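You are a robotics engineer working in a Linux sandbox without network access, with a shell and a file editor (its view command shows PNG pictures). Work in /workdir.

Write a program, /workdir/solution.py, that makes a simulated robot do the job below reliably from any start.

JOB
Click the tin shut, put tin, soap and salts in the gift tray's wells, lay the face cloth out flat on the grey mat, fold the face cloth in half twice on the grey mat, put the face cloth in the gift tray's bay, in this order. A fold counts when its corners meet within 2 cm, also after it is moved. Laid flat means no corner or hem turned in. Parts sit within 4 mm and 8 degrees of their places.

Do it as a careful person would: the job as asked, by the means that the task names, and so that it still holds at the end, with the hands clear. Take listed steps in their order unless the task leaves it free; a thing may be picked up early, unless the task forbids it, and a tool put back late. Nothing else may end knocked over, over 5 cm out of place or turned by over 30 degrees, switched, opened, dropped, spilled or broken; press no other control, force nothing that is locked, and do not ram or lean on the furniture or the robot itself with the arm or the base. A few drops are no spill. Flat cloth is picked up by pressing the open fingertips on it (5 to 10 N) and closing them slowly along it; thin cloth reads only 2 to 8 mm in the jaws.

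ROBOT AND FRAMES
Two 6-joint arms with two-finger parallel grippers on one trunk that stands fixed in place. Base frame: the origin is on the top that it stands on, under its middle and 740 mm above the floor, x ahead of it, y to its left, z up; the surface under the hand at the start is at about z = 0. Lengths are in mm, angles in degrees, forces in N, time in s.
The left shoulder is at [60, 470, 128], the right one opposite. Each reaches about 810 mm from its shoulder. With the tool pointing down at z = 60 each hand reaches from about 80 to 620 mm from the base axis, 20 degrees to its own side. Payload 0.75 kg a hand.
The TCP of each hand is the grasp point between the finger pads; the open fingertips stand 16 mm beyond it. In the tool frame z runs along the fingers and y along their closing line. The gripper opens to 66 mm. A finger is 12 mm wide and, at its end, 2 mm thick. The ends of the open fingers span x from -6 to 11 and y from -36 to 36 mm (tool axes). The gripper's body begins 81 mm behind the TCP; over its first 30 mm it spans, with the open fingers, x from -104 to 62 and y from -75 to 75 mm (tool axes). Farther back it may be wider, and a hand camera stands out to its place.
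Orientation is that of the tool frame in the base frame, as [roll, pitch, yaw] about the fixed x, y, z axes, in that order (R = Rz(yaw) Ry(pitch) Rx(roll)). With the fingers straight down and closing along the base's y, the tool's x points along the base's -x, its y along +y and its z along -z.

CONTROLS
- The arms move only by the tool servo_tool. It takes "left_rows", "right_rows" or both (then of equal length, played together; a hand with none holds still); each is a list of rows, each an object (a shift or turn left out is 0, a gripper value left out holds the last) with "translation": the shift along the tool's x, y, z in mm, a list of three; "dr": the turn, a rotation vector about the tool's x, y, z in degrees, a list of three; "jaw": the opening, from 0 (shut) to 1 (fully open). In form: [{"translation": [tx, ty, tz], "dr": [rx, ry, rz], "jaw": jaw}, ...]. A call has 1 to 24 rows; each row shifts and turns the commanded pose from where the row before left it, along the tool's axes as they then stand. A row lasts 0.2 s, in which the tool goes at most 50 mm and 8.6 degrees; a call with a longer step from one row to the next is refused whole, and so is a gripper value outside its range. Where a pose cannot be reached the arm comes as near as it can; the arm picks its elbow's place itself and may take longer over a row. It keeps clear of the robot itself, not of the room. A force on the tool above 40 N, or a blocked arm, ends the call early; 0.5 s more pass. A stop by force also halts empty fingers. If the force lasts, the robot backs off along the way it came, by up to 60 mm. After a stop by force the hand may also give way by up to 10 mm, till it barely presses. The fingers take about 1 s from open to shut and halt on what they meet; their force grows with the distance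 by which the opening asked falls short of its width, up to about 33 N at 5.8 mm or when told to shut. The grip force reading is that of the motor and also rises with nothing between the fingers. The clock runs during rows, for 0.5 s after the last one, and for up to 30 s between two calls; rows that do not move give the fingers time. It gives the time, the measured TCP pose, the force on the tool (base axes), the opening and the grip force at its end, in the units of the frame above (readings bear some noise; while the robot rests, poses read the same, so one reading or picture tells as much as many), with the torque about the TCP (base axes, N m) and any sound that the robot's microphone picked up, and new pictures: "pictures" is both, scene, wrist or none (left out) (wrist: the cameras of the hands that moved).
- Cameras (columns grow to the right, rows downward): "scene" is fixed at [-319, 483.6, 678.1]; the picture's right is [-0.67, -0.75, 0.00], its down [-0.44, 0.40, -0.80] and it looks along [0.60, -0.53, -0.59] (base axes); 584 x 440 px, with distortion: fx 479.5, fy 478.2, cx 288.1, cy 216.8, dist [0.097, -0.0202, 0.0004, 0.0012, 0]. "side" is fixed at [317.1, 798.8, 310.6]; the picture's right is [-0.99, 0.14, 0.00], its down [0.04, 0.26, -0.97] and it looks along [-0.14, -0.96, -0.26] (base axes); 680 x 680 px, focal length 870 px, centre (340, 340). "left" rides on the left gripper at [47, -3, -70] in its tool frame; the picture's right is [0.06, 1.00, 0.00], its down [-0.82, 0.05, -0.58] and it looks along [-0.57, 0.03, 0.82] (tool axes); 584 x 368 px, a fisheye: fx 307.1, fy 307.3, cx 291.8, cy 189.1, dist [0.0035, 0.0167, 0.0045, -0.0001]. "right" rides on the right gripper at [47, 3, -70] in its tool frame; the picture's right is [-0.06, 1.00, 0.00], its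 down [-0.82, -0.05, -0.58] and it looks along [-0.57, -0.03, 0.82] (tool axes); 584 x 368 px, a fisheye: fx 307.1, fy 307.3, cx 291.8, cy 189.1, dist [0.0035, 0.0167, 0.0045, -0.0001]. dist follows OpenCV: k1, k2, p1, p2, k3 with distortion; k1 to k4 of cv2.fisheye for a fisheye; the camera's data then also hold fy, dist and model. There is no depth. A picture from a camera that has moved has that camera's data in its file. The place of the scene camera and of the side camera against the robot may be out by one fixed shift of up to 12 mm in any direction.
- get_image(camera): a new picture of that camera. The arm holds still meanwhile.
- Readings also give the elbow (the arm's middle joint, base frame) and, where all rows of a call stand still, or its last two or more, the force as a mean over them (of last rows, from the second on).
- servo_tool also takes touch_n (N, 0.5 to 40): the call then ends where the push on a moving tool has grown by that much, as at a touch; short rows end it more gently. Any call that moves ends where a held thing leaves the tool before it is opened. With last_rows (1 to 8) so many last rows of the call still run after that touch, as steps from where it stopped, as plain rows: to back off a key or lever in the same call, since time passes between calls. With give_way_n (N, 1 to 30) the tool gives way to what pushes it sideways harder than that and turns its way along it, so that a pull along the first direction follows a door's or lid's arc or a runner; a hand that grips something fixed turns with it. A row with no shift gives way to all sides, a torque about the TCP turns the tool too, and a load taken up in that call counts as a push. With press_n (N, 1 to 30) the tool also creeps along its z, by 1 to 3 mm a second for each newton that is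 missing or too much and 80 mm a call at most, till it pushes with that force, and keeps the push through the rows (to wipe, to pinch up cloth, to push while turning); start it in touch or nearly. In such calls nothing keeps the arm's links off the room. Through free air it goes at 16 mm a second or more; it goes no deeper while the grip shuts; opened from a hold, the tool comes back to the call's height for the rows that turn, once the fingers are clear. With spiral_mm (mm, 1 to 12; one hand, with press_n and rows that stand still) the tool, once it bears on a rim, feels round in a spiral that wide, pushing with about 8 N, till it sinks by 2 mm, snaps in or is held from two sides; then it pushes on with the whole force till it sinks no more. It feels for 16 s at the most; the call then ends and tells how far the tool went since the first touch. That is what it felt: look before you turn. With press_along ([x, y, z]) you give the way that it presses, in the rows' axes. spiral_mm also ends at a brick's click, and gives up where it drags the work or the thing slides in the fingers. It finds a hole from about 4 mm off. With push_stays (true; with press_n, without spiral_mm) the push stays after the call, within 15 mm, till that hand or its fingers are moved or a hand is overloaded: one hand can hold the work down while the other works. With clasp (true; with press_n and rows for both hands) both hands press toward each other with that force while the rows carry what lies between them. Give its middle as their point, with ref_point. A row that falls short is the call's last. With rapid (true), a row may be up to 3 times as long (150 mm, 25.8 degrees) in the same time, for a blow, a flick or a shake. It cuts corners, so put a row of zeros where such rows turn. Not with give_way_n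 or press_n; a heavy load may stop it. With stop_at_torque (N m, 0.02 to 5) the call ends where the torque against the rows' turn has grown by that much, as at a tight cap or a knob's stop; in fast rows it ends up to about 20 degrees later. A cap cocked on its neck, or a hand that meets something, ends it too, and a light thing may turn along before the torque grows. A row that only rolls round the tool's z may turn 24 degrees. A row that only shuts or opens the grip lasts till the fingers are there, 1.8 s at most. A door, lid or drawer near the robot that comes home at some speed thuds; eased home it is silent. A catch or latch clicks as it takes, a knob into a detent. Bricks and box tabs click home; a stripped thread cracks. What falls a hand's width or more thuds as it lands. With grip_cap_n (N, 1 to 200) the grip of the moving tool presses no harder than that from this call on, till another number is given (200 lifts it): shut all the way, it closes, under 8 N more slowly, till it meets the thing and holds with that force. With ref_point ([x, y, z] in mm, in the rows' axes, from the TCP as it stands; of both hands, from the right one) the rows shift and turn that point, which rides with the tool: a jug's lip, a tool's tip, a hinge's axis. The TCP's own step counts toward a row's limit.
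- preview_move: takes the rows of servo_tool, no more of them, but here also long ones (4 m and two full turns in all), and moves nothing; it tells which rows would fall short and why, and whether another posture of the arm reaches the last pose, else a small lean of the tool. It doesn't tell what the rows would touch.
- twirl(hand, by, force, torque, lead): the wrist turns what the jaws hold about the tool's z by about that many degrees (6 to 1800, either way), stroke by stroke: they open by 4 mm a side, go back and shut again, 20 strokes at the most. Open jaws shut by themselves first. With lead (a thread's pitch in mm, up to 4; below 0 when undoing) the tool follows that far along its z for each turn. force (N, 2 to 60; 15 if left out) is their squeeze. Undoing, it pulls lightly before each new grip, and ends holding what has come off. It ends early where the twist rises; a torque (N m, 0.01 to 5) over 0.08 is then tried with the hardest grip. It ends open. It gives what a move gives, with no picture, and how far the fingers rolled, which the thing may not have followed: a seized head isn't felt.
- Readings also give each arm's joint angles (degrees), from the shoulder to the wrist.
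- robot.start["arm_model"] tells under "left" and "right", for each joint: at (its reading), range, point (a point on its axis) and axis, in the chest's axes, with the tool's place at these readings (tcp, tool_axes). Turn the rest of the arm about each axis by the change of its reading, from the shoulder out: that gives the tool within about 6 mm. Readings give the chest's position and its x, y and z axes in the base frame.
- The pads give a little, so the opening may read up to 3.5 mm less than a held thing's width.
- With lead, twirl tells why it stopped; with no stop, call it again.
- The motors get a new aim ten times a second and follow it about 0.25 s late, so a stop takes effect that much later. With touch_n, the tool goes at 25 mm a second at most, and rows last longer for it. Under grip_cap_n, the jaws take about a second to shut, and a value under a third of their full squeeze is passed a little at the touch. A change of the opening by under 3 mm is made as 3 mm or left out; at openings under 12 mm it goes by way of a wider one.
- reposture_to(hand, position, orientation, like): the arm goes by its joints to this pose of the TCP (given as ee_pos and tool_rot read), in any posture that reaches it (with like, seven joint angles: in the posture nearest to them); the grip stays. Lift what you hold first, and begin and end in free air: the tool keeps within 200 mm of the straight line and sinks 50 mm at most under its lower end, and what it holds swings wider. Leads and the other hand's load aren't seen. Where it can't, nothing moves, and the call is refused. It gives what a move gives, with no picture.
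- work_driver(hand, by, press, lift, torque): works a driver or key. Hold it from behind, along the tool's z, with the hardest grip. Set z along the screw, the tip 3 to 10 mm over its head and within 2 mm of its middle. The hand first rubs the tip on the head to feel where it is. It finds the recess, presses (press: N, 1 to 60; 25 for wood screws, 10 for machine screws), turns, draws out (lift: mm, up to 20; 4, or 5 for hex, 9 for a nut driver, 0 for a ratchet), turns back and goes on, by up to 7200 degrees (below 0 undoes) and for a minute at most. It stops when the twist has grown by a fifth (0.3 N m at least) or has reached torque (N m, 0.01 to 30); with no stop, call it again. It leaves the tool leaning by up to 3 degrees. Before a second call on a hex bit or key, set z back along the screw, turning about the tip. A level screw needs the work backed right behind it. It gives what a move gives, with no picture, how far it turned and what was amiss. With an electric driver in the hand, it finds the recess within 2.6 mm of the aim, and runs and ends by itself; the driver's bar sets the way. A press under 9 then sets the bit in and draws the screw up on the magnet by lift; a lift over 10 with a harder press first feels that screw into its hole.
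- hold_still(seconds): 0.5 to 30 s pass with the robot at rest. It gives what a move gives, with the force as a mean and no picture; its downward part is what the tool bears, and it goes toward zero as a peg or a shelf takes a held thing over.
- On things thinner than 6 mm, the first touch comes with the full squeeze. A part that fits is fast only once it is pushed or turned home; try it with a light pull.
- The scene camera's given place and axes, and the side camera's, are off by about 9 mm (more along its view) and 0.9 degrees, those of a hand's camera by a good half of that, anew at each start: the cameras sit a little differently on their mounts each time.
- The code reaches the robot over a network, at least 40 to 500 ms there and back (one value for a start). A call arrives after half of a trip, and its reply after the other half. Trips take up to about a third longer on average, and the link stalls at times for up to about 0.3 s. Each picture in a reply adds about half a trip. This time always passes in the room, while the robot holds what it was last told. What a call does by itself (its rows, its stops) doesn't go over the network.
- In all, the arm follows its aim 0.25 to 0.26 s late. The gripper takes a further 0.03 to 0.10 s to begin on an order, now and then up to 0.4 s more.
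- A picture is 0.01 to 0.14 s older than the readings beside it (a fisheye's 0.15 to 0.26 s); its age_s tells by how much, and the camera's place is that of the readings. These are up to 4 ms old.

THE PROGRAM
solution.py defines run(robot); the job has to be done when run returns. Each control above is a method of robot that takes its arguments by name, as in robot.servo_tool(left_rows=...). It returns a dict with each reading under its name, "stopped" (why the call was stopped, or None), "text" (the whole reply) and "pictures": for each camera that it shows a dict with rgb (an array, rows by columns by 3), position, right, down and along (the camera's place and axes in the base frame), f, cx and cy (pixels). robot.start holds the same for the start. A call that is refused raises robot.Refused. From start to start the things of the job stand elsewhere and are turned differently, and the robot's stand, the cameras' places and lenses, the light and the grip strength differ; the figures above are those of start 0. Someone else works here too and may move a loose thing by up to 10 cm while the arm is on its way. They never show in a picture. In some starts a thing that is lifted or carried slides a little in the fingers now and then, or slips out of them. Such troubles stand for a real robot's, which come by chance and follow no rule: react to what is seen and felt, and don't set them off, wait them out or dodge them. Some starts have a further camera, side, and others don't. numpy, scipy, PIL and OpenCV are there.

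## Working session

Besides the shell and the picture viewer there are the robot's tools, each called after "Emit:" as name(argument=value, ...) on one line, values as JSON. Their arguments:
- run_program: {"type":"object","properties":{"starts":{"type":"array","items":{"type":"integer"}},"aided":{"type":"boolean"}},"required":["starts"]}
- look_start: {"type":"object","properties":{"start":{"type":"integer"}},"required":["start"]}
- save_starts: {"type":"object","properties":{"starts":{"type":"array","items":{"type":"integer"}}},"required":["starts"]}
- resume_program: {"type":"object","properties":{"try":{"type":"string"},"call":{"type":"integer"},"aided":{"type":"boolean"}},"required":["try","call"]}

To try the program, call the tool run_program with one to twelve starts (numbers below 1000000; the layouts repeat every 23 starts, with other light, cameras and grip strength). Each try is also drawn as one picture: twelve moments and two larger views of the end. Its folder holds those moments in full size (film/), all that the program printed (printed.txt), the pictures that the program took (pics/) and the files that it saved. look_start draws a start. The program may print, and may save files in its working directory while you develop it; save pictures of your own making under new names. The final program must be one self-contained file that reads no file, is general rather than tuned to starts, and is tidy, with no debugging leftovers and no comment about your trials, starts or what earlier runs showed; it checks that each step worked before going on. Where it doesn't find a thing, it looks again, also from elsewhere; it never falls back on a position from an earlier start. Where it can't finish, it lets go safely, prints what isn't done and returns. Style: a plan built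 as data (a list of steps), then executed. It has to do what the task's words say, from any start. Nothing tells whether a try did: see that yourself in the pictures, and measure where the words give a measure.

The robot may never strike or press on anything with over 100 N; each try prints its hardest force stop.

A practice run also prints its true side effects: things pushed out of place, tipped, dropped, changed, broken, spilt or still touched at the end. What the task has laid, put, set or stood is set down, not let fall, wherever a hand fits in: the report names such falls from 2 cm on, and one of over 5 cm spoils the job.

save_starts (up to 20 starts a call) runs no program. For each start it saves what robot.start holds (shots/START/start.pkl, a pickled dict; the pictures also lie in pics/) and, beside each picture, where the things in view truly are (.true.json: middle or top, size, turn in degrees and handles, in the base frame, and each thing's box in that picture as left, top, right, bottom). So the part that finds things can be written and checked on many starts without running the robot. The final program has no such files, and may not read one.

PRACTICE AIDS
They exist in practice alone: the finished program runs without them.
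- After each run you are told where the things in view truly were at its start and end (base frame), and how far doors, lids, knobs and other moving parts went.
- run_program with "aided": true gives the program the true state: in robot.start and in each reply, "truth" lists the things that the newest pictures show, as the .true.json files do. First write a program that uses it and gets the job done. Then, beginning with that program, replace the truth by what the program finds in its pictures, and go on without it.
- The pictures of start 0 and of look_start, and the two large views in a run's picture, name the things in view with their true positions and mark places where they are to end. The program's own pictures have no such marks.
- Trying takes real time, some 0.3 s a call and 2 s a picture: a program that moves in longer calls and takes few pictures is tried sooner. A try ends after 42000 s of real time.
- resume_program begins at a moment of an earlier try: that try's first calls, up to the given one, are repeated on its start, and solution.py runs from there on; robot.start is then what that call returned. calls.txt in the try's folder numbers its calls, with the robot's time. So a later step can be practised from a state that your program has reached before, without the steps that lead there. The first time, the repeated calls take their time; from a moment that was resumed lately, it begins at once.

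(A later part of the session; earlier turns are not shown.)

```bash
cd /workdir && cat src/d_world.py src/f_parts_view.py
```

```text
# ---------------------------------------------------------------- looking and calibrating

HAND_POINTS = np.array([[x, y, z] for x, y, z in (
    (3, -36, 12), (3, 36, 12), (3, -50, -45), (3, 50, -45), (25, -75, -85), (25, 75, -85), (-25, -75, -85),
    (-25, 75, -85), (62, 0, -85), (-104, -25, -95), (-104, 25, -95), (-104, 0, -140), (0, 0, -140), (0, 0, -200))])


def room_for_hand(pose, bases):
    """How far a hand at this pose stays from the mast and the arms' bases."""
    points = carry(tool_frame(pose), HAND_POINTS)
    mast = norm(points[:, :2] + np.outer(np.maximum(points[:, 2] - 80, 0), [0.3, 0]))
    room = (mast - np.interp(points[:, 2], [60, 75, 95, 110], [50, 35, 35, 24])).min()
    for base in bases:
        room = min(room, (norm(points[:, :2] - base) - np.where(points[:, 2] < 25, 112, 78)).min())
    return room


def room_between(first, second):
    """How far two hands at these poses stay from each other."""
    way = unit(first[:2] - second[:2])
    near, far = (carry(tool_frame(pose), HAND_POINTS)[:, :2] @ way for pose in (second, first))
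    return far.min() - near.max()


class Sighting:
    """A shape seen by a hand's camera, with the arm's readings at that moment."""

    def __init__(self, arm, thing, fit, play):
        self.arm, self.thing, self.local = arm, thing, fit.local
        self.joints, self.read = arm.joints, arm.read
        spread = 0.36 * np.linalg.inv(fit.information + np.diag([1e-3] * 3 + [1e-2] * 3))
        spread += np.diag(np.repeat(play, 3) ** 2)
        self.whiten = np.linalg.cholesky(np.linalg.inv(spread)).T


class World:
    """Where tray and mat are, and the arms' calibration against them."""

    def __init__(self, rig):
        self.rig = rig
        self.arms = (rig.left, rig.right)
        self.places = {}
        self.sightings = []

    @property
    def tray(self):
        return self.places[TRAY]

    @property
    def mat(self):
        return self.places[MAT]

    def can_stand(self, arm, pose, room=15):
        return room_for_hand(pose, [other.base for other in self.arms]) > room and arm.reaches(pose)

    def headroom(self, pose):
        """How far the hand's body stays above the tray and the filled wells."""
        points = carry(inverse(self.tray) @ tool_frame(pose), HAND_POINTS[2:])
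        tops = np.where(outside_box(points, (0, 0), TRAY_SIZE) < 12, TRAY_TOP, 0.0)
        tops[outside_box(points, (0, TIN_WELL[1]), (186, 60)) < 18] = 68
        return (points[:, 2] - tops).min()

    def rest_pose(self, arm):
        """Out of the other arm's way, high over the table."""
        point = arm.base + [210, -0.1 * arm.base[1]]
        return stance(point, 220, arm.outward(point))

    def park(self, arm, **options):
        rest = self.rest_pose(arm)
        if norm(arm.goal[:3] - rest[:3]) > 5 and not self.travel(arm, rest, **options):
            free = stance(arm.goal[:2] + [60, 0], arm.goal[2] + 80, arm.goal[3])
            if not (self.rig.go(arm, free, speed=80) and self.travel(arm, rest, **options)):
                raise Trouble("the " + arm.side + " arm is held up")

    def within_reach(self, arm, pose):
        """The pose, drawn at its height toward the arm's rest as far as it must be."""
        way = (self.rest_pose(arm) - pose) * [1, 1, 0, 1, 1, 1]
        return next((pose + way * share for share in np.arange(0, 1, 0.04) if arm.reaches(pose + way * share)), pose)

    def travel(self, arm, pose, height=110, speed=220, **options):
        """Go to a pose by way of a safe height."""
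        path = []
        if norm(pose[:2] - arm.goal[:2]) > 30:
            first, last = (shifted(end, up=max(height - end[2], 0)) for end in (arm.goal, pose))
            count = math.ceil(max(norm((last - first)[:3]) / 88, norm((last - first)[3:]) / 21))
            shares = np.linspace(0, 1, count + 1)[int(arm.goal[2] >= height):count + int(pose[2] < height)]
            path = [self.within_reach(arm, first + (last - first) * share) for share in shares]
        return self.rig.go(arm, *path, pose, speed=speed, **options)

    def vantage(self, arm, target, distance, twist, tilt, aim):
        """A pose near the wished one whose camera sees `target` at the angle `aim` from the fingers' line."""
        wishes = sorted(((abs(more) / 30 + abs(lean) / 8 + (1 - near) * 14, more, lean, near)
                         for more in range(-150, 151, 30) for lean in (-16, -8, 0, 8, 16, 32, 48)
                         for near in (1.0, 0.9, 0.8)))
        for _, more, lean, near in wishes:
            yaw = arm.outward(target) + twist + more
            pose = stance((0, 0), 0, yaw, heading(yaw) * (tilt + lean))
            tool = tool_frame(pose)
            sight = tool[:3, :3] @ turn([0, -aim, 0])[:, 2]
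            pose[:3] += raised(target, 0) - sight * distance * near - carry(tool, arm.mount[:3, 3])
            if pose[2] > 100 and abs(tilt + lean) < 40 and self.can_stand(arm, pose, 40):
                return pose
        return None

    def camera(self, arm):
        """The arm's newest picture, placed by the calibration."""
        if arm.side not in self.rig.reply["pictures"]:
            self.rig.stay([arm], 2, pictures="wrist")
        camera = Camera(self.rig.reply["pictures"][arm.side])
        camera.place = arm.true_tool() @ arm.mount
        return camera

    def look(self, arm, target, distance, twist, tilt, aim=30):
        """A picture of the target by that arm's camera, or None if it cannot get there."""
        pose = self.vantage(arm, target, distance, twist, tilt, aim)
        if pose is None:
            return None
        other = self.arms[arm is self.arms[0]]
        if norm(other.goal[:2] - pose[:2]) < 330:
            self.park(other)
        self.travel(arm, pose, rest=2, jaw=FULL_GAP, pictures="wrist")
        return self.camera(arm)

    def clear_for(self, thing, camera):
        """The pixels in which nothing known hides the thing's edges."""
        clear = clear_mask(camera.rgb) & ~ndimage.binary_dilation(cloth_mask(camera.rgb), iterations=4)
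        if thing is MAT and TRAY in self.places:
            clear &= ~box_mask(camera, self.tray, TRAY_SIZE, TRAY_TOP, 15)
        return clear

    def level(self, place):
        return flat_frame(place[0, 3], place[1, 3], bearing(place[:, 0]))

    def discover(self, arm, thing, spots, part):
        """Search the table for a thing, from one spot after another."""
        for spot, twist in spots:
            for _ in range(2):
                camera = self.look(arm, spot, 430, twist, -28)
                if camera is None:
                    break
                fit = thing.find(camera, self.clear_for(thing, camera))
                if thing.trusts(fit, part):
                    self.places[thing] = self.level(camera.place @ fit.local)
                    self.note(arm, thing, fit)
                    return True
                if not thing.trusts(fit, 0.2):
                    break
                spot = (camera.place @ fit.local)[:2, 3]
        return False

    def note(self, arm, thing, fit):
        self.sightings.append(Sighting(arm, thing, fit, (0.1, 0.05) if thing is None else (0.7, 0.15)))
        self.adjust()

    def sight(self, arm, thing, camera):
        """Add the picture's view of a thing that is already known to the calibration."""
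        clear = self.clear_for(thing, camera)
        fit = max((thing.fit(camera, self.places[thing], reach, clear) for reach in (8, 24)),
                  key=lambda fit: fit.agreed)
        if thing.trusts(fit, 0.25) and norm((camera.place @ fit.local - self.places[thing])[:3, 3]) < 45:
            self.note(arm, thing, fit)
            return True
        return False

    def follow_tray(self, camera, hidden=False, search=False):
        """Update the tray's place from a picture; False if the picture does not bear it out."""
        clear = clear_mask(camera.rgb) & ~ndimage.binary_dilation(cloth_mask(camera.rgb) | hidden, iterations=4)
        fits = [TRAY.fit(camera, self.tray, reach, clear, True) for reach in (8, 24)]
        if search and max(fit.share for fit in fits) < 0.5:
            fits += [TRAY.fit(camera, place, 12, clear, True) for place in TRAY.search(camera, clear)]
        for fit in sorted(fits, key=lambda fit: -fit.agreed * fit.share):
            place = self.level(camera.place @ fit.local)
            share, agreed = (0.3, 25) if norm((place - self.tray)[:2, 3]) < 8 else (0.5, 70)
            print("   tray", fit.agreed, "%.2f" % fit.share, (inverse(self.tray) @ place)[:2, 3])  # DEBUG
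            if fit.share > share and fit.agreed > agreed:
                self.places[TRAY] = place
                return True
        return False

    def sight_fingers(self, arm, camera):
        """Tie the camera to the fingertips that it sees."""
        fit = finger_edges(arm.gap).fit(camera, camera.place @ inverse(arm.mount), 8, np.ones(camera.rgb.shape[:2]))
        if fit.share > 0.8:
            self.note(arm, None, fit)

    def adjust(self):
        """Fit joint offsets, camera mounts and the things' places to all sightings."""
        things = list(self.places)
        priors = np.tile([1.0, 0.7, 0.7, 2.5, 2.5, 2.5, 5, 5, 5, 0.5, 0.5, 0.5], 2)

        def unpack(values):
            arms = {arm: (part[:6], arm.given_mount @ nudge(part[6:]))
                    for arm, part in zip(self.arms, values[:24].reshape(2, 12))}
            places = {thing: self.places[thing] @ flat_frame(*part)
                      for thing, part in zip(things, values[24:].reshape(-1, 3))}
            return arms, places

        def misses(values):
            arms, places = unpack(values)
            rows = [values[:24] / priors]
            for seen in self.sightings:
                offsets, mount = arms[seen.arm]
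                expected = inverse(mount)
                if seen.thing is not None:
                    expected = expected @ inverse(seen.arm.correction(seen.joints, offsets) @ seen.read)
                    expected = expected @ places[seen.thing]
                miss = expected @ inverse(seen.local)
                rows.append(seen.whiten @ np.r_[miss[:3, 3], turn_of(miss[:3, :3])])
            return np.concatenate(rows)

        mounts = [inverse(arm.given_mount) @ arm.mount for arm in self.arms]
        values = [np.r_[arm.offsets, mount[:3, 3], turn_of(mount[:3, :3])] for arm, mount in zip(self.arms, mounts)]
        solved = least_squares(misses, np.concatenate(values + [np.zeros(3 * len(things))]),
                               loss="soft_l1", f_scale=2.0, max_nfev=12, ftol=1e-3)
        arms, self.places = unpack(solved.x)
        for arm, (offsets, mount) in arms.items():
            before = arm.pose()
            arm.offsets, arm.mount = offsets, mount
            arm.goal = arm.goal + arm.pose() - before
        print("   adjust", len(self.sightings), "chi %.2f" % np.abs(solved.fun).mean(), np.abs(solved.fun).max().round(1), solved.x[:24], self.tray[:2, 3])  # DEBUG

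    def survey(self):
        """Find tray and mat, and calibrate each arm on several views of them."""
        left, right = self.arms
        self.rig.move({arm: [self.rest_pose(arm)] for arm in self.arms}, speed=220, jaw=FULL_GAP)
        if not self.discover(left, TRAY, [((260, 170), 90), ((260, 20), 150), ((200, 280), -150), ((400, 170), 150),
                                          ((150, 120), 150)], 0.45):
            raise Trouble("the gift tray was not found")
        for distance, twist, tilt in ((350, 150, -25), (260, 60, -5), (240, -30, 0), (330, -130, -15)):
            camera = self.look(left, self.tray[:2, 3], distance, twist, tilt)
            if camera is not None and self.sight(left, TRAY, camera) and tilt >= -5:
                camera.place = left.true_tool() @ left.mount
                self.sight_fingers(left, camera)
        if not self.discover(right, MAT, [((190, -170), -150), ((190, -170), 150), ((300, -250), -150),
                                          ((250, -50), -150), ((250, -350), 150)], 0.5):
            raise Trouble("the grey mat was not found")
        between = (self.tray[:2, 3] + self.mat[:2, 3]) / 2
        for arm, target, distance, twist, tilt in (
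                (right, self.mat[:2, 3], 370, -60, -20), (right, between, 350, 0, 10),
                (right, self.mat[:2, 3], 400, 60, -20), (right, self.mat[:2, 3], 310, 150, -5),
                (left, between, 380, -150, -35), (left, self.mat[:2, 3], 370, 0, 12)):
            camera = self.look(arm, target, distance, twist, tilt)
            for thing in (MAT, TRAY) if camera is not None else ():
                self.sight(arm, thing, camera)
                camera.place = arm.true_tool() @ arm.mount
            if camera is not None and arm is right and tilt >= -5:
                self.sight_fingers(arm, camera)


# ---------------------------------------------------------------- tin, lid, soap and salts in pictures

def tints(rgb, blur=0.9):
    """Redness, blueness and brightness (logarithmic) against the wood in the picture."""
    red, green, blue = np.moveaxis(np.log(cv2.GaussianBlur(rgb.astype(np.float32), (0, 0), blur) + 8), -1, 0)
    channels = np.array([red - green, blue - green, green])
    wood = (channels[1] < -0.17) & (channels[0] > 0.05) & (green > 4.2)
    return channels - (np.median(channels[:, wood], 1) if wood.sum() > 500 else np.array([0.18, -0.35, 5.2]))[:, None, None]


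def ramp(values, low, high):
    return np.clip((values - low) / (high - low), 0, 1)


def is_teal(rgb):
    red, _, _ = tints(rgb)
    return ramp(-red, 0.1, 0.8)


def is_yellow(rgb):
    """In glare, yellow and wood look nearly alike; there the brighter passes for yellow, with less weight."""
    red, blue, light = tints(rgb)
    yellow = ramp(-red - 0.25 * blue - 0.7 * np.maximum(blue, 0), 0.02, 0.14) * ramp(red, -0.45, -0.3) * ramp(light, -0.9, -0.6)
    smooth = cv2.GaussianBlur(rgb.astype(np.float32), (0, 0), 0.9)
    bright = 0.62 * ramp(smooth[..., 1], 244, 251) * ramp(-smooth[..., 2], -250, -238)
    return np.where(smooth[..., 0] > 251, np.maximum(yellow * (1 - 0.55 * ramp(blue, -0.15, -0.05)), bright), yellow)


def is_scrub(rgb):
    red, blue, _ = tints(rgb)
    light = cv2.medianBlur(tints(rgb)[2].astype(np.float32), 5)
    return ramp(blue, 0.02, 0.26) * ramp(light, -0.15, 0.02) * ramp(-red, -0.15, -0.05) * ramp(red, -0.45, -0.3)


def is_lilac(rgb):
    red, blue, light = tints(rgb)
    return ramp(blue, 0.04, 0.38) * ramp(red, -0.19, -0.13) * ramp(-red, -0.2, -0.1) * ramp(light, -1.2, -0.9)


def cylinder(radius, bottom, top, taper=0.0):
    return np.vstack([raised(ring_edge((0, 0), r, r / 8), z) for r, z in ((radius - taper, bottom), (radius, top))])


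def rounded_box(size, radius):
    ways = unit(np.array([way for way in np.ndindex(5, 5, 5) if max(way) == 4 or min(way) == 0]) - 2.0)
    inner = np.asarray(size) / 2 - radius
    corners = np.vstack([ways[(ways * signs >= 0).all(1)] * radius + inner * signs
                         for signs in 2 * np.array(list(np.ndindex(2, 2, 2))) - 1])
    return corners + [0, 0, size[2] / 2]


class Part:
    """A small thing of one colour. Its frame stands on the middle of its foot; the jaws take it across x."""

    def __init__(self, name, size, grip_height, solid, colour, cap=None):
        self.name, self.grip_height, self.solid, self.colour, self.cap = name, grip_height, solid, colour, cap
        self.width, self.length, self.height = size
        self.round = self.width == self.length
        self.radius = self.width / 2 if self.round else math.hypot(self.width, self.length) / 2
        self.bulk = cylinder(self.radius, 0, self.height) if self.round else solid

    def sunk(self, depth):
        """What shows of the part when it stands in a well."""
        part = copy.copy(self)
        part.solid = np.maximum(self.solid, [-np.inf, -np.inf, depth])
        return part


class PartView:
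    """One part's colour in one picture. Fits come with a score from 0 to 1."""

    def __init__(self, part, camera):
        self.part, self.camera = part, camera
        signal = part.colour(camera.rgb).astype(np.float32)
        self.mask = signal > 0.5
        self.falling = cv2.GaussianBlur(-60 * signal, (0, 0), 0.8)
        self.clear = clear_mask(camera.rgb, 2, self.mask)

    def uncapped(self, place):
        return self.clear if self.part.cap is None else self.clear & ~cover(self.camera, carry(place, self.part.cap))

    def rim(self, place):
        """Points of the solid on its outline in the picture, with the outward normals there."""
        pixels = self.camera.pixels(carry(place, self.part.solid))
        order = cv2.convexHull(pixels.astype(np.float32), returnPoints=False)[:, 0]
        order = np.r_[order, order[0]]
        sides = np.diff(pixels[order], axis=0)
        along = np.r_[0, np.cumsum(norm(sides))]
        marks = (np.arange(90) + 0.5) * along[-1] / 90
        points = np.stack([np.interp(marks, along, values) for values in self.part.solid[order].T], -1)
        return points, -across(unit(sides))[np.searchsorted(along, marks) - 1]

    def score(self, place):
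        inside, clear = cover(self.camera, carry(place, self.part.solid)), self.uncapped(place)
        around = ndimage.binary_dilation(inside, iterations=max(3, round(0.12 * math.sqrt(inside.sum())))) & ~inside
        if (inside & clear).sum() < 0.2 * max(inside.sum(), 300) or not (around & clear).any():
            return 0.0
        return float(self.mask[inside & clear].mean() - self.mask[around & clear].mean())

    def refine(self, place, rises=False, reach=24):
        """Slide and turn the part on its foot, and raise it if allowed, till its outline fits."""
        slack = np.array([30, 30, 0.01 if self.part.round else 30, 30 if rises else 0.01])
        values = np.zeros(4)

        def pixels(points, values):
            return self.camera.pixels(carry(place @ flat_frame(*values), points))

        for span in [span for span in (24, 12, 8, 5, 3, 2) if span <= reach]:
            points, normals = self.rim(place @ flat_frame(*values))
            found, weights = feel_edges(self.falling, self.uncapped(place @ flat_frame(*values)),
                                        pixels(points, values), normals, span)
            values = least_squares(lambda v: np.r_[weights * ((pixels(points, v) - found) * normals).sum(1), v / slack],
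                                   values, loss="cauchy", f_scale=span / 4, max_nfev=12).x
        place = place @ flat_frame(*values)
        return place, self.score(place)

    def near(self, place, rises=False):
        return max((self.refine(place, rises, reach) for reach in (8, 24)), key=lambda fit: fit[1])

    def search(self, ground):
        """The best fit anywhere; `ground` gives the height to stand on at a point, or None."""
        labels, _ = ndimage.label(ndimage.binary_opening(self.mask & self.clear, np.ones((3, 3))))
        fits = [(None, 0.0)]
        for label in np.argsort(-np.bincount(labels.ravel())[1:])[:10]:
            pixels, z = np.argwhere(labels == label + 1)[:, ::-1], BAY_FLOOR
            for _ in range(2):
                if z is not None:
                    points = self.camera.on_plane(pixels, z + self.part.solid[:, 2].mean())[:, :2]
                    z = ground(points.mean(0))
            if z is None:
                continue
            _, (first, second), angle = cv2.minAreaRect(points.astype(np.float32))
            place = flat_frame(*points.mean(0), angle + 90 * (first > second), z)
            if 0.2 < len(pixels) / max(cover(self.camera, carry(place, self.part.solid)).sum(), 100) < 1.8:
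                fits.append(self.near(place))
        return max(fits, key=lambda fit: fit[1])


LID = Part("the lid", (52, 52, 12.5), 1.8, cylinder(25.3, 0, 12.3, 0.8), is_teal)
TIN = Part("the open tin", (50, 50, 34), 16, cylinder(23.5, 33, 33.1), is_scrub)
SHUT_TIN = Part("the tin", (52, 52, 38.5), 17, cylinder(25.3, 26.2, 38.5, 0.8), is_teal)
SOAP = Part("the soap", (40, 60, 28), 14, rounded_box((40, 60, 28), 4), is_yellow)
SALTS = Part("the salts", (25, 25, 62), 25, cylinder(12.5, 0, 52), is_lilac, cylinder(12.5, 51, 63))
WELLS = {SHUT_TIN: (TIN_WELL, 12.0), SOAP: (SOAP_WELL, 10.0), SALTS: (SALTS_WELL, 18.0)}
```

```bash
cd /workdir && cat src/g_packer.py; cat dev/build.sh dev/t32.py dev/e19.py dev/e20.py dev/tell.py dev/w.py
```

```text
# ---------------------------------------------------------------- handling tin, lid, soap and salts

class Hold:
    """A part in the jaws: its frame in the tool's, and how the camera saw it when it was taken."""

    def __init__(self, part, local, seen):
        self.part, self.local, self.seen = part, local, seen

    def pose(self, foot, yaw):
        """The hand's pose that has the part's foot at this point."""
        pose = stance(foot, foot[2], yaw)
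        pose[:3] += foot - (tool_frame(pose) @ self.local)[:3, 3]
        return pose


class Packer:
    """The left hand's work with the small parts."""

    VIEWS = ((270, 60, -5), (270, -60, -5), (330, 150, -15), (330, -130, -15), (400, 0, -25), (400, 120, -30))

    def __init__(self, world):
        self.world, self.rig, self.arm = world, world.rig, world.rig.left
        self.places = {}
        self.seated = set()

    # ------------------------------------------------------------ seeing

    def ground(self, point):
        """The height of what a part would stand on at a point; None far from the tray."""
        local = carry(inverse(self.world.tray), raised(point, 0))
        if outside_box(local, (0, 0), TRAY_SIZE) > 0:
            return 0.0 if norm(local) < 350 and norm(point[:2]) > 65 else None
        return BAY_FLOOR if outside_box(local, BAY_CENTRE, BAY_SIZE) < 0 else TRAY_TOP

    def well(self, part):
        centre, depth = WELLS[part]
        return self.world.tray @ flat_frame(*centre, 0, TRAY_TOP - depth)

    def picture(self, hold=None, search=False):
        """The newest picture; the tray's place is brought up to date from it."""
        camera = self.world.camera(self.arm)
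        places = dict(self.places)
        if hold:
            places[hold.part] = self.arm.true_tool() @ hold.local
        hidden = sum(cover(camera, carry(place, part.bulk)) for part, place in places.items()) > 0
        self.tray_seen = self.world.follow_tray(camera, hidden, search)
        self.places.update({part: self.well(part) for part in self.seated})
        return camera

    def spot(self, part, camera, hold=None):
        """Update a part's place from a picture; False if it does not show."""
        view = PartView(part, camera)
        if hold:
            view.clear &= ~ndimage.binary_dilation(hold.part.colour(camera.rgb) > 0.3, iterations=3)
        place, score = view.near(self.places[part]) if part in self.places else (None, 0.0)
        if score < 0.8:
            place, score = max((place, score), view.search(self.ground), key=lambda fit: fit[1])
        print("   spot", part.name, "%.2f" % score, None if place is None else carry(inverse(self.world.tray), place[:3, 3]))  # DEBUG
        if score > 0.55:
            self.places[part] = place
        return score > 0.55

    def find(self, *parts):
        """Look over the tray, from further places if need be, till all these parts have shown."""
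        missing = set(parts)
        for distance, twist, tilt in self.VIEWS:
            if self.world.look(self.arm, carry(self.world.tray, raised(BAY_CENTRE, 0)), distance, twist, tilt):
                camera = self.picture(search=True)
                for part in (set(self.places) | missing) - self.seated:
                    if self.tray_seen and self.spot(part, camera):
                        missing.discard(part)
                if self.tray_seen and not missing:
                    return
        raise Trouble(" and ".join(part.name for part in missing) + " could not be found")

    def in_jaws(self, part, local):
        """Where the newest picture shows the held part in the tool's frame, or None."""
        camera = Camera(self.rig.reply["pictures"][self.arm.side])
        camera.place = self.arm.mount
        seen, score = PartView(part, camera).near(local, rises=True)
        print("   in jaws", "%.2f" % score, seen[:3, 3] - local[:3, 3], self.arm.gap)  # DEBUG
        return seen if score > 0.5 and self.arm.gap > part.width - 6 else None

    # ------------------------------------------------------------ planning

    def finger_room(self, part, pose, opening):
        """How far the opened fingers stay from the other parts and from the tray's walls."""
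        fingers = pose[:2] + np.outer([-1, 1], across(heading(pose[3]))) * (opening / 2 + 3)
        room = [norm(fingers - place[:2, 3]).min() - other.radius - 6 - 0.3 * (place[2, 3] + other.height - pose[2])
                for other, place in self.places.items()
                if other is not part and place[2, 3] + other.height > pose[2] - 3
                and norm(place[:2, 3] - pose[:2]) > 15]
        if pose[2] < TRAY_TOP + 1.5:
            local = carry(inverse(self.world.tray), raised(fingers, 0))
            walls = np.maximum(-outside_box(local, BAY_CENTRE, BAY_SIZE), outside_box(local, (0, 0), TRAY_SIZE))
            room.append(walls.min() - 7)
        return min(room + [10.0])

    def best_stance(self, part, place, opening, goal=None):
        """The hand's pose for a part at `place` that also suits `goal`; a round part is not turned on the way."""
        goal = place if goal is None else goal
        spin = 0 if part.round else wrap(bearing(goal[:, 1]) - bearing(place[:, 1]), 180)
        over_walls = np.clip(TRAY_TOP + 2 - place[2, 3], part.grip_height, max(part.height - 8, part.grip_height))
        choices = []
        for more in range(0, 360, 15 if part.round else 180):
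            yaw = self.arm.facing(place[:2, 3], bearing(place[:, 1]) + more)
            for height in {part.grip_height, over_walls}:
                first, last = (stance(spot[:2, 3], spot[2, 3] + height, yaw + turned)
                               for spot, turned in ((place, 0), (goal, spin)))
                room = min(self.finger_room(part, first, opening), self.finger_room(part, last, part.width + 12))
                choices.append((abs(yaw + spin / 2 - self.arm.outward(first)) / 60 + height / 4 - room, first, last))
        for _, first, last in sorted(choices, key=lambda choice: choice[0]):
            if self.world.can_stand(self.arm, first, 20) and self.world.can_stand(self.arm, last, 20):
                return first
        if goal is place:
            raise Trouble(part.name + " is out of reach")
        return self.best_stance(part, place, opening)

    def route(self, hold, start, end):
        """A path of poses that keeps the held part and the fingers clear of the other parts."""
        foot = min((tool_frame(pose) @ hold.local)[2, 3] for pose in (start, end))
        tall = [(other, place) for other, place in self.places.items() if place[2, 3] + other.height > foot - 4]
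        reach = max(hold.part.radius, hold.part.width / 2 + 12) + 5
        for side in sorted(range(-120, 121, 20), key=abs):
            middle = shifted((start + end) / 2, across(unit(end[:2] - start[:2])) * side)
            if self.world.can_stand(self.arm, middle) and all(
                    distance_to_leg(place[:2, 3], a[:2], b[:2]) > other.radius + reach
                    for other, place in tall for a, b in ((start, middle), (middle, end))):
                return [start, middle, end]
        rise = max([place[2, 3] + other.height + 8 - foot for other, place in tall] + [0])
        return [shifted(start, up=rise), shifted(end, up=rise), end]

    def free_spot(self, part):
        """The place in the bay that is farthest from its walls and from the other parts."""
        def room(place):
            walls = -outside_box(carry(inverse(self.world.tray), place[:3, 3]), BAY_CENTRE, BAY_SIZE)
            return min([walls] + [norm(other[:2, 3] - place[:2, 3]) - 30
                                  for key, other in self.places.items() if key is not part])
        return max((self.world.tray @ flat_frame(BAY_CENTRE[0] + x, BAY_CENTRE[1] + y, 0, BAY_FLOOR)
                    for x in range(-50, 51, 25) for y in range(-50, 51, 25)), key=room)

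    # ------------------------------------------------------------ acting

    def rise(self, jaw=None):
        pose = self.arm.goal
        self.rig.go(self.arm, shifted(pose, up=max(95 - pose[2], 30)), speed=120, jaw=jaw)

    def pick(self, part, goal=None):
        """Take a part after two close looks at it; None if it is not where it was or is not held."""
        arm, opening = self.arm, min(part.width + 20, FULL_GAP)
        grasp = self.best_stance(part, self.places[part], opening, goal)
        top = self.places[part][2, 3] + part.height
        hover = shifted(grasp, heading(grasp[3]) * (-35 if part is SALTS else 0), max(85, top + 25) - grasp[2])
        self.world.travel(arm, hover, height=95, jaw=FULL_GAP, rest=2, pictures="wrist")
        for close in (False, True):
            before = self.places[part]
            if not self.spot(part, self.picture()) or norm((self.places[part] - before)[:2, 3]) > (4 if close else 15):
                self.rise()
                return None
            place = self.places[part]
            grasp[:2] = place[:2, 3]
            if not part.round:
                grasp[3] += wrap(bearing(place[:, 1]) - grasp[3], 180)
            if not close:
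                self.rig.go(arm, shifted(grasp, up=top + 9 - grasp[2]), speed=90, rest=2, pictures="wrist")
        self.rig.lower(arm, grasp, (10, 4.5, 0), jaw=opening)
        self.rig.stay([arm], 3, jaw=0, pictures="wrist")
        local = inverse(arm.true_tool()) @ flat_frame(*place[:2, 3], arm.pose()[3] + 90, place[2, 3])
        local[1, 3] = 0
        seen = self.in_jaws(part, local)
        if seen is None:
            self.let_go(part)
            return None
        del self.places[part]
        return Hold(part, local, seen)

    def let_go(self, part):
        self.rig.stay([self.arm], jaw=min(part.width + 12, FULL_GAP))
        self.rise()

    def bring(self, hold, place, rim, aside=0.0):
        """Carry the held part over `place`, or `aside` of it, a little above `rim`; False if it is lost."""
        arm, part, now = self.arm, hold.part, self.arm.goal
        yaw = now[3] + (0 if part.round else wrap(bearing(place[:, 1]) - now[3], 180))
        seated = hold.pose(place[:3, 3], yaw)
        if not self.world.can_stand(arm, seated) or self.finger_room(part, seated, part.width + 12) < 0:
            yaw = self.best_stance(part, place, part.width + 12)[3]
        point = place[:2, 3] + heading(yaw) * aside
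        tops = [other[2, 3] + key.height - 6 for key, other in self.places.items()
                if aside and norm(other[:2, 3] - point) < key.radius + part.radius + 15]
        end = hold.pose(raised(point, max(rim, TRAY_TOP, *tops) + 14), yaw)
        start = shifted(now, up=max(end[2] - now[2], 0))
        return self.rig.go(arm, start, *self.route(hold, start, end), speed=90, rest=2, pictures="wrist")

    def slide(self, hold):
        """Allow for what the part has slid in the jaws; how far it slid, or None if it is gone."""
        seen = self.in_jaws(hold.part, hold.seen) if self.arm.side in self.rig.reply["pictures"] else None
        if seen is None:
            return None
        slid = (seen - hold.seen)[:3, 3] * [1, 0, 1]
        if norm(slid) > 1.2:
            hold.local, hold.seen = frame(slid) @ hold.local, seen
        return norm(slid)

    def feel_in(self, hold, place, rim):
        """Lower the part into a seat, circling lightly on its rim; True if it got down to `place`."""
        arm = self.arm
        yaw = arm.goal[3] + (0 if hold.part.round else wrap(bearing(place[:, 1]) - arm.goal[3], 180))
        mouth, depth = hold.pose(raised(place[:2, 3], rim), yaw), rim - place[2, 3]
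        circles = [shifted(mouth, heading(45 * k) * (1.2 + 0.11 * k), -2 - 0.09 * k) for k in range(16)]
        if not (self.rig.lower(arm, mouth, (9.5, 5.5, 2)) and self.rig.play(
                {arm: [mouth] + [shifted(mouth, up=-2)] * 2 + circles + [shifted(mouth, up=-5)] * 3})):
            return False
        print("   felt", arm.pose() - mouth, arm.force)  # DEBUG
        if arm.pose()[2] > mouth[2] - 2.2:
            return False
        mouth[:2] = (mouth[:2] + arm.pose()[:2]) / 2
        self.rig.lower(arm, mouth, (-depth,))
        print("   down", arm.pose() - mouth, arm.force)  # DEBUG
        return arm.pose()[2] < mouth[2] - depth + 2.5

    def set_down(self, hold):
        """Put the held part back on the bay's floor."""
        place = self.free_spot(hold.part)
        if self.bring(hold, place, TRAY_TOP) and self.slide(hold) is not None:
            self.rig.lower(self.arm, hold.pose(place[:3, 3], self.arm.goal[3]), (6, -1))
        self.places[hold.part] = place
        self.let_go(hold.part)

    def seat(self, part):
        """The frame that a part is to get to, and the height of the rim round it."""
        if part is LID:
            tin = self.places[TIN]
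            return tin @ frame([0, 0, TIN.height - 6.5]), tin[2, 3] + TIN.height
        return self.well(part), TRAY_TOP

    def deliver(self, part):
        """Carry a part into its seat, which is looked at once more on the way, and let it go."""
        hold = self.pick(part, self.seat(part)[0])
        if hold is None:
            return False
        touched = False
        for _ in range(4):
            place, rim = self.seat(part)
            self.bring(hold, place, rim, 40 if part is LID else 0)
            slid = self.slide(hold)
            if slid is None:
                self.rise(jaw=FULL_GAP)
                return False
            camera = self.picture(hold, search=True)
            if not (self.spot(TIN, camera, hold) if part is LID else self.tray_seen) or (touched and slid > 2.5):
                break
            if norm((self.seat(part)[0] - place)[:2, 3]) > 10:
                continue
            place, rim = self.seat(part)
            if part is LID and not (self.bring(hold, place, rim) and self.slide(hold) is not None):
                continue
            if self.feel_in(hold, place, rim):
                self.let_go(part)
                return True
            touched = True
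        self.set_down(hold)
        return False

    # ------------------------------------------------------------ the steps

    def press_lid(self):
        """Press the lid home with shut fingers, harder till it snaps."""
        arm, place = self.arm, self.places[SHUT_TIN]
        touch = stance(place[:2, 3], place[2, 3] + SHUT_TIN.height + 2, arm.goal[3])
        self.world.travel(arm, shifted(touch, up=25), jaw=0, rest=4)
        self.rig.lower(arm, touch, (8, 2))
        snaps = self.rig.snaps
        for force in (14, 30):
            if self.rig.snaps == snaps:
                self.rig.stay([arm], 12, press_n=force)
        self.rise()

    def shut_tin(self):
        self.find(TIN, LID, SOAP, SALTS)
        for _ in range(5):
            snaps = self.rig.snaps
            if self.deliver(LID):
                self.places[SHUT_TIN] = self.places.pop(TIN)
                if self.rig.snaps == snaps:
                    self.press_lid()
                if self.rig.snaps > snaps:
                    return
                self.places[TIN] = self.places.pop(SHUT_TIN)
                self.places[LID] = self.places[TIN] @ frame([0, 0, TIN.height - 4])
                hold = self.pick(LID)
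                if hold:
                    self.set_down(hold)
            self.find(TIN, LID)
        raise Trouble("the tin did not click shut")

    def sits_in_well(self, part):
        """Whether a close look shows the part down in its well."""
        for _ in range(2):
            pose = self.best_stance(part, self.well(part), 0)
            self.world.travel(self.arm, stance(pose[:2] - heading(pose[3]) * 30, 100, pose[3]), height=100,
                              jaw=FULL_GAP, rest=2, pictures="wrist")
            before = self.world.tray
            camera = self.picture(search=True)
            if norm((self.world.tray - before)[:2, 3]) < 10:
                break
        place, score = PartView(part.sunk(WELLS[part][1]), camera).near(self.well(part), rises=True)
        off = inverse(self.well(part)) @ place
        print("!  sits", part.name, "%.2f" % score, off[:3, 3], "%.1f" % bearing(off[:, 0]))  # DEBUG
        return score > 0.55 and norm(off[:2, 3]) < 5 and off[2, 3] < 0.65 * WELLS[part][1]

    def find_tray(self):
        for distance, twist, tilt in self.VIEWS:
            if self.world.look(self.arm, self.world.tray[:2, 3], distance + 40, twist, tilt):
                self.picture(search=True)
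                if self.tray_seen:
                    return
        raise Trouble("the gift tray could not be found")

    def wall_grip(self, shift):
        """A pose astride the bay's wall, as nearly in line with the tray's middle and the shift as may be."""
        tray, half = self.world.tray, np.array(TRAY_SIZE) / 2 - 3
        spots = [((side * half[0], y), 90) for side in (-1, 1) for y in range(-115, 11, 25)]
        spots += [((x, -half[1]), 0) for x in range(-75, 76, 25)]
        spots = [(carry(tray, raised(local, 0))[:2], bearing(tray[:, 0]) + yaw) for local, yaw in spots]
        for point, yaw in sorted(spots, key=lambda spot: abs((spot[0] - tray[:2, 3]) @ across(shift))):
            pose = stance(point, BAY_FLOOR + 7, self.arm.facing(point, yaw, 180))
            if all(self.world.can_stand(self.arm, shifted(pose, share * shift), 30) for share in (0, 1)):
                return pose
        raise Trouble("the gift tray's wall is out of reach")

    def slide_tray(self, point):
        """Slide the tray by its wall till its middle is at that point."""
        for _ in range(4):
            self.find_tray()
            shift = point - self.world.tray[:2, 3]
            print("!  tray off", shift, "%.1f" % bearing(self.world.tray[:, 0]))  # DEBUG
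            if norm(shift) < 8:
                return
            pose = self.wall_grip(shift)
            self.world.travel(self.arm, shifted(pose, up=45), jaw=26, rest=3)
            if self.rig.lower(self.arm, pose, (18, 0)):
                self.rig.stay([self.arm], 3, jaw=0)
                if self.arm.gap > 2 and self.rig.go(self.arm, shifted(pose, shift), speed=50):
                    self.world.places[TRAY] = frame(raised(shift, 0)) @ self.world.tray
                self.rig.stay([self.arm], 2, jaw=24)
            self.rise()
        raise Trouble("the gift tray would not slide")

    def fill_well(self, part):
        for attempt in range(5):
            if attempt or part not in self.places:
                self.find(part)
            if self.deliver(part):
                self.places[part] = self.well(part)
                if self.sits_in_well(part):
                    self.seated.add(part)
                    return
            print("! again", part.name)  # DEBUG
        raise Trouble(part.name + " did not go into the well")
#!/bin/bash
# usage: build.sh [experiment file]   (with logging wrapper)
cd /workdir
if [ -n "$1" ]; then cat src/[a-y]_*.py dev/cals.py "$@" dev/logwrap.py > solution.py; else cat src/[a-z]_*.py dev/logwrap.py > solution.py; fi
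python3 -c "import ast;ast.parse(open('solution.py').read())"
exec(open('/workdir/dev/t31.py').read().split('def print')[0])
# record the soap's pictures (old classifier, so that the replay agrees) with the true place
def print(*a,**k): pass
def old(rgb):
    red, blue, light = tints(rgb)
    return ramp(-red - 0.25 * blue - 0.7 * np.maximum(blue, 0), 0.02, 0.14) * ramp(red, -0.45, -0.3) * ramp(light, -0.9, -0.6)
SOAP.colour=old
for d in sys.argv[1:]:
    R=Replay(load(d)); W=World(Rig(R)); P=Packer(W); out=[]; pic=P.picture
    def picture(hold=None,search=False):
        c=pic(hold,search); t=truth(W.rig.reply,'soap bar')
        if t and not(hold and hold.part is SOAP): out.append((R.i,c.__dict__,t['middle'],t.get('yaw',t.get('turn')),W.tray.copy()))
        return c
    P.picture=picture
    try: W.survey(); P.shut_tin(); P.fill_well(SHUT_TIN); P.fill_well(SOAP); P.fill_well(SALTS)
    except (EOFError,Trouble,IndexError) as e: builtins.print('END',R.i,repr(e),end='')
    pickle.dump(out,open('/workdir/tmp/soap_%s.pkl'%d.split('start')[1],'wb')); builtins.print(d,len(out),flush=True)

def run(robot):
    W=World(Rig(robot)); steps=plan(W); n=variant(); F=steps[6].action.__self__
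    Folder.TWIST=n%2; Folder.INSET=(38,54,68)[n%3]; Folder.DEPTH=(22,30)[n//6%2]
    print('! V',n,Folder.TWIST,Folder.INSET,Folder.DEPTH)
    for step in steps:
        try: print('! step',step.name,'%.0f'%W.rig.reply['time_s']) if step.name[:3] in('lay','hav') else 0; step.action()
        except Trouble as e:
            print('! trouble',e)
            if 'meet' not in str(e): break
    clear_hands(W)
ECHO=0

class Hem(Hem):
    SPREAD=0; KEEP=None; SQUEEZE=0; YAW=0; FORCE=None; LATE=0.9
    def drawn(self,draw): return shifted(super().drawn(draw),-self.along*self.SPREAD*(draw>5))
    def end(self):
        if self.KEEP is not None: self.end_tilt=self.tilt+self.KEEP
        return shifted(super().end(),-self.along*self.SPREAD)
    def arc(self,tenths):
        out=[]
        for p,t in zip(super().arc(tenths),tenths):
            s=math.sin(t*math.pi/10); p=shifted(p,self.along*self.SQUEEZE*s); p[3]+=self.YAW*self.side*min(1,t/4); out.append(p)
        return out
_fs=Hands.fit_start
def fit_start(self,hems,draw):
    draw=_fs(self,hems,draw)
    if Hem.FORCE is not None:
        for h,t in zip(hems,Hem.FORCE):
            if t is not None: h.tilt=t
    return draw
Hands.fit_start=fit_start
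def run(robot):
    n=variant(); v=dict(VAR[n]); rig,W,L,R,P,F,H=resumed(robot,v.pop('S')); print('! V',n,VAR[n])
    for k in v: setattr(Hem,k,v[k])
    try:
        F.find(F.goal)
        if 'RUB' in v:
            c=Sheet(F.view.outline).corners; p=c[1]+unit(c[2]-c[1])*70+unit(c[0]-c[1])*20; H.slide({R:(p,p+v['RUB'])}); F.find(F.goal+v['RUB'])
        F.fold_once()
    except Trouble as e: print('! trouble',e)
VAR=[dict(S=1,FORCE=(28,28)),dict(S=12,RUB=(-10,50))]; ECHO=0

def corners_now(rig,cam='side'):
    r=rig.robot
    o=r.get_image(camera=cam if cam in r.start['pictures'] else 'scene'); t=truth(o,'face cloth')
    if t is None: t=truth(r.get_image(camera='scene'),'face cloth')
    return t
def tell(F,way=None):
    t=corners_now(F.world.rig)
    if t is None: return 'unseen'
    C=np.array(t['own_corners']); print('   cloth',C.astype(int).tolist(),t['lies_open'],t['top_z'])
    D=norm(C[:,None,:2]-C[None,:,:2]); o=t['lies_open']
    if D.max()<120:
        a=np.array([0,1.]) if way is None else way; Q=(C[:,:2]-C[:,:2].mean(0))@np.array([a,-across(a)]).T
        return '<4:%.0f al%s ac%s z%s top%.0f>'%(D.max(),Q[:,0].round().astype(int),Q[:,1].round().astype(int),C[:,2].astype(int),t['top_z'])
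    if max(D[1,2],D[0,3])<60: return '<2: %s %s>'%((C[2]-C[1]).astype(int),(C[3]-C[0]).astype(int))
    return '<%.2f %s>'%(o,norm(C-np.roll(C,-1,0)).round().astype(int))

def trueC(F):
    t=corners_now(F.world.rig); return np.array(t['own_corners'],float) if t else np.zeros((4,3))
def uv(F,way,o=None):
    C=trueC(F); Q=(C[:,:2]-(C[:,:2].mean(0) if o is None else o))@np.array([way,-across(way)]).T
    print('   true',C.astype(int).tolist(),'way',np.round(way,4).tolist(),'o',None if o is None else np.round(o,1).tolist())
    return ' '.join('%d,%d,%d'%(round(a),round(b),round(z)) for (a,b),z in zip(Q,C[:,2]))
def variant():
    import fcntl
    with open('/workdir/tmp/count.txt','a+') as f:
        fcntl.flock(f,fcntl.LOCK_EX); f.seek(0); n=len(f.read()); f.write('x')
    return n
```

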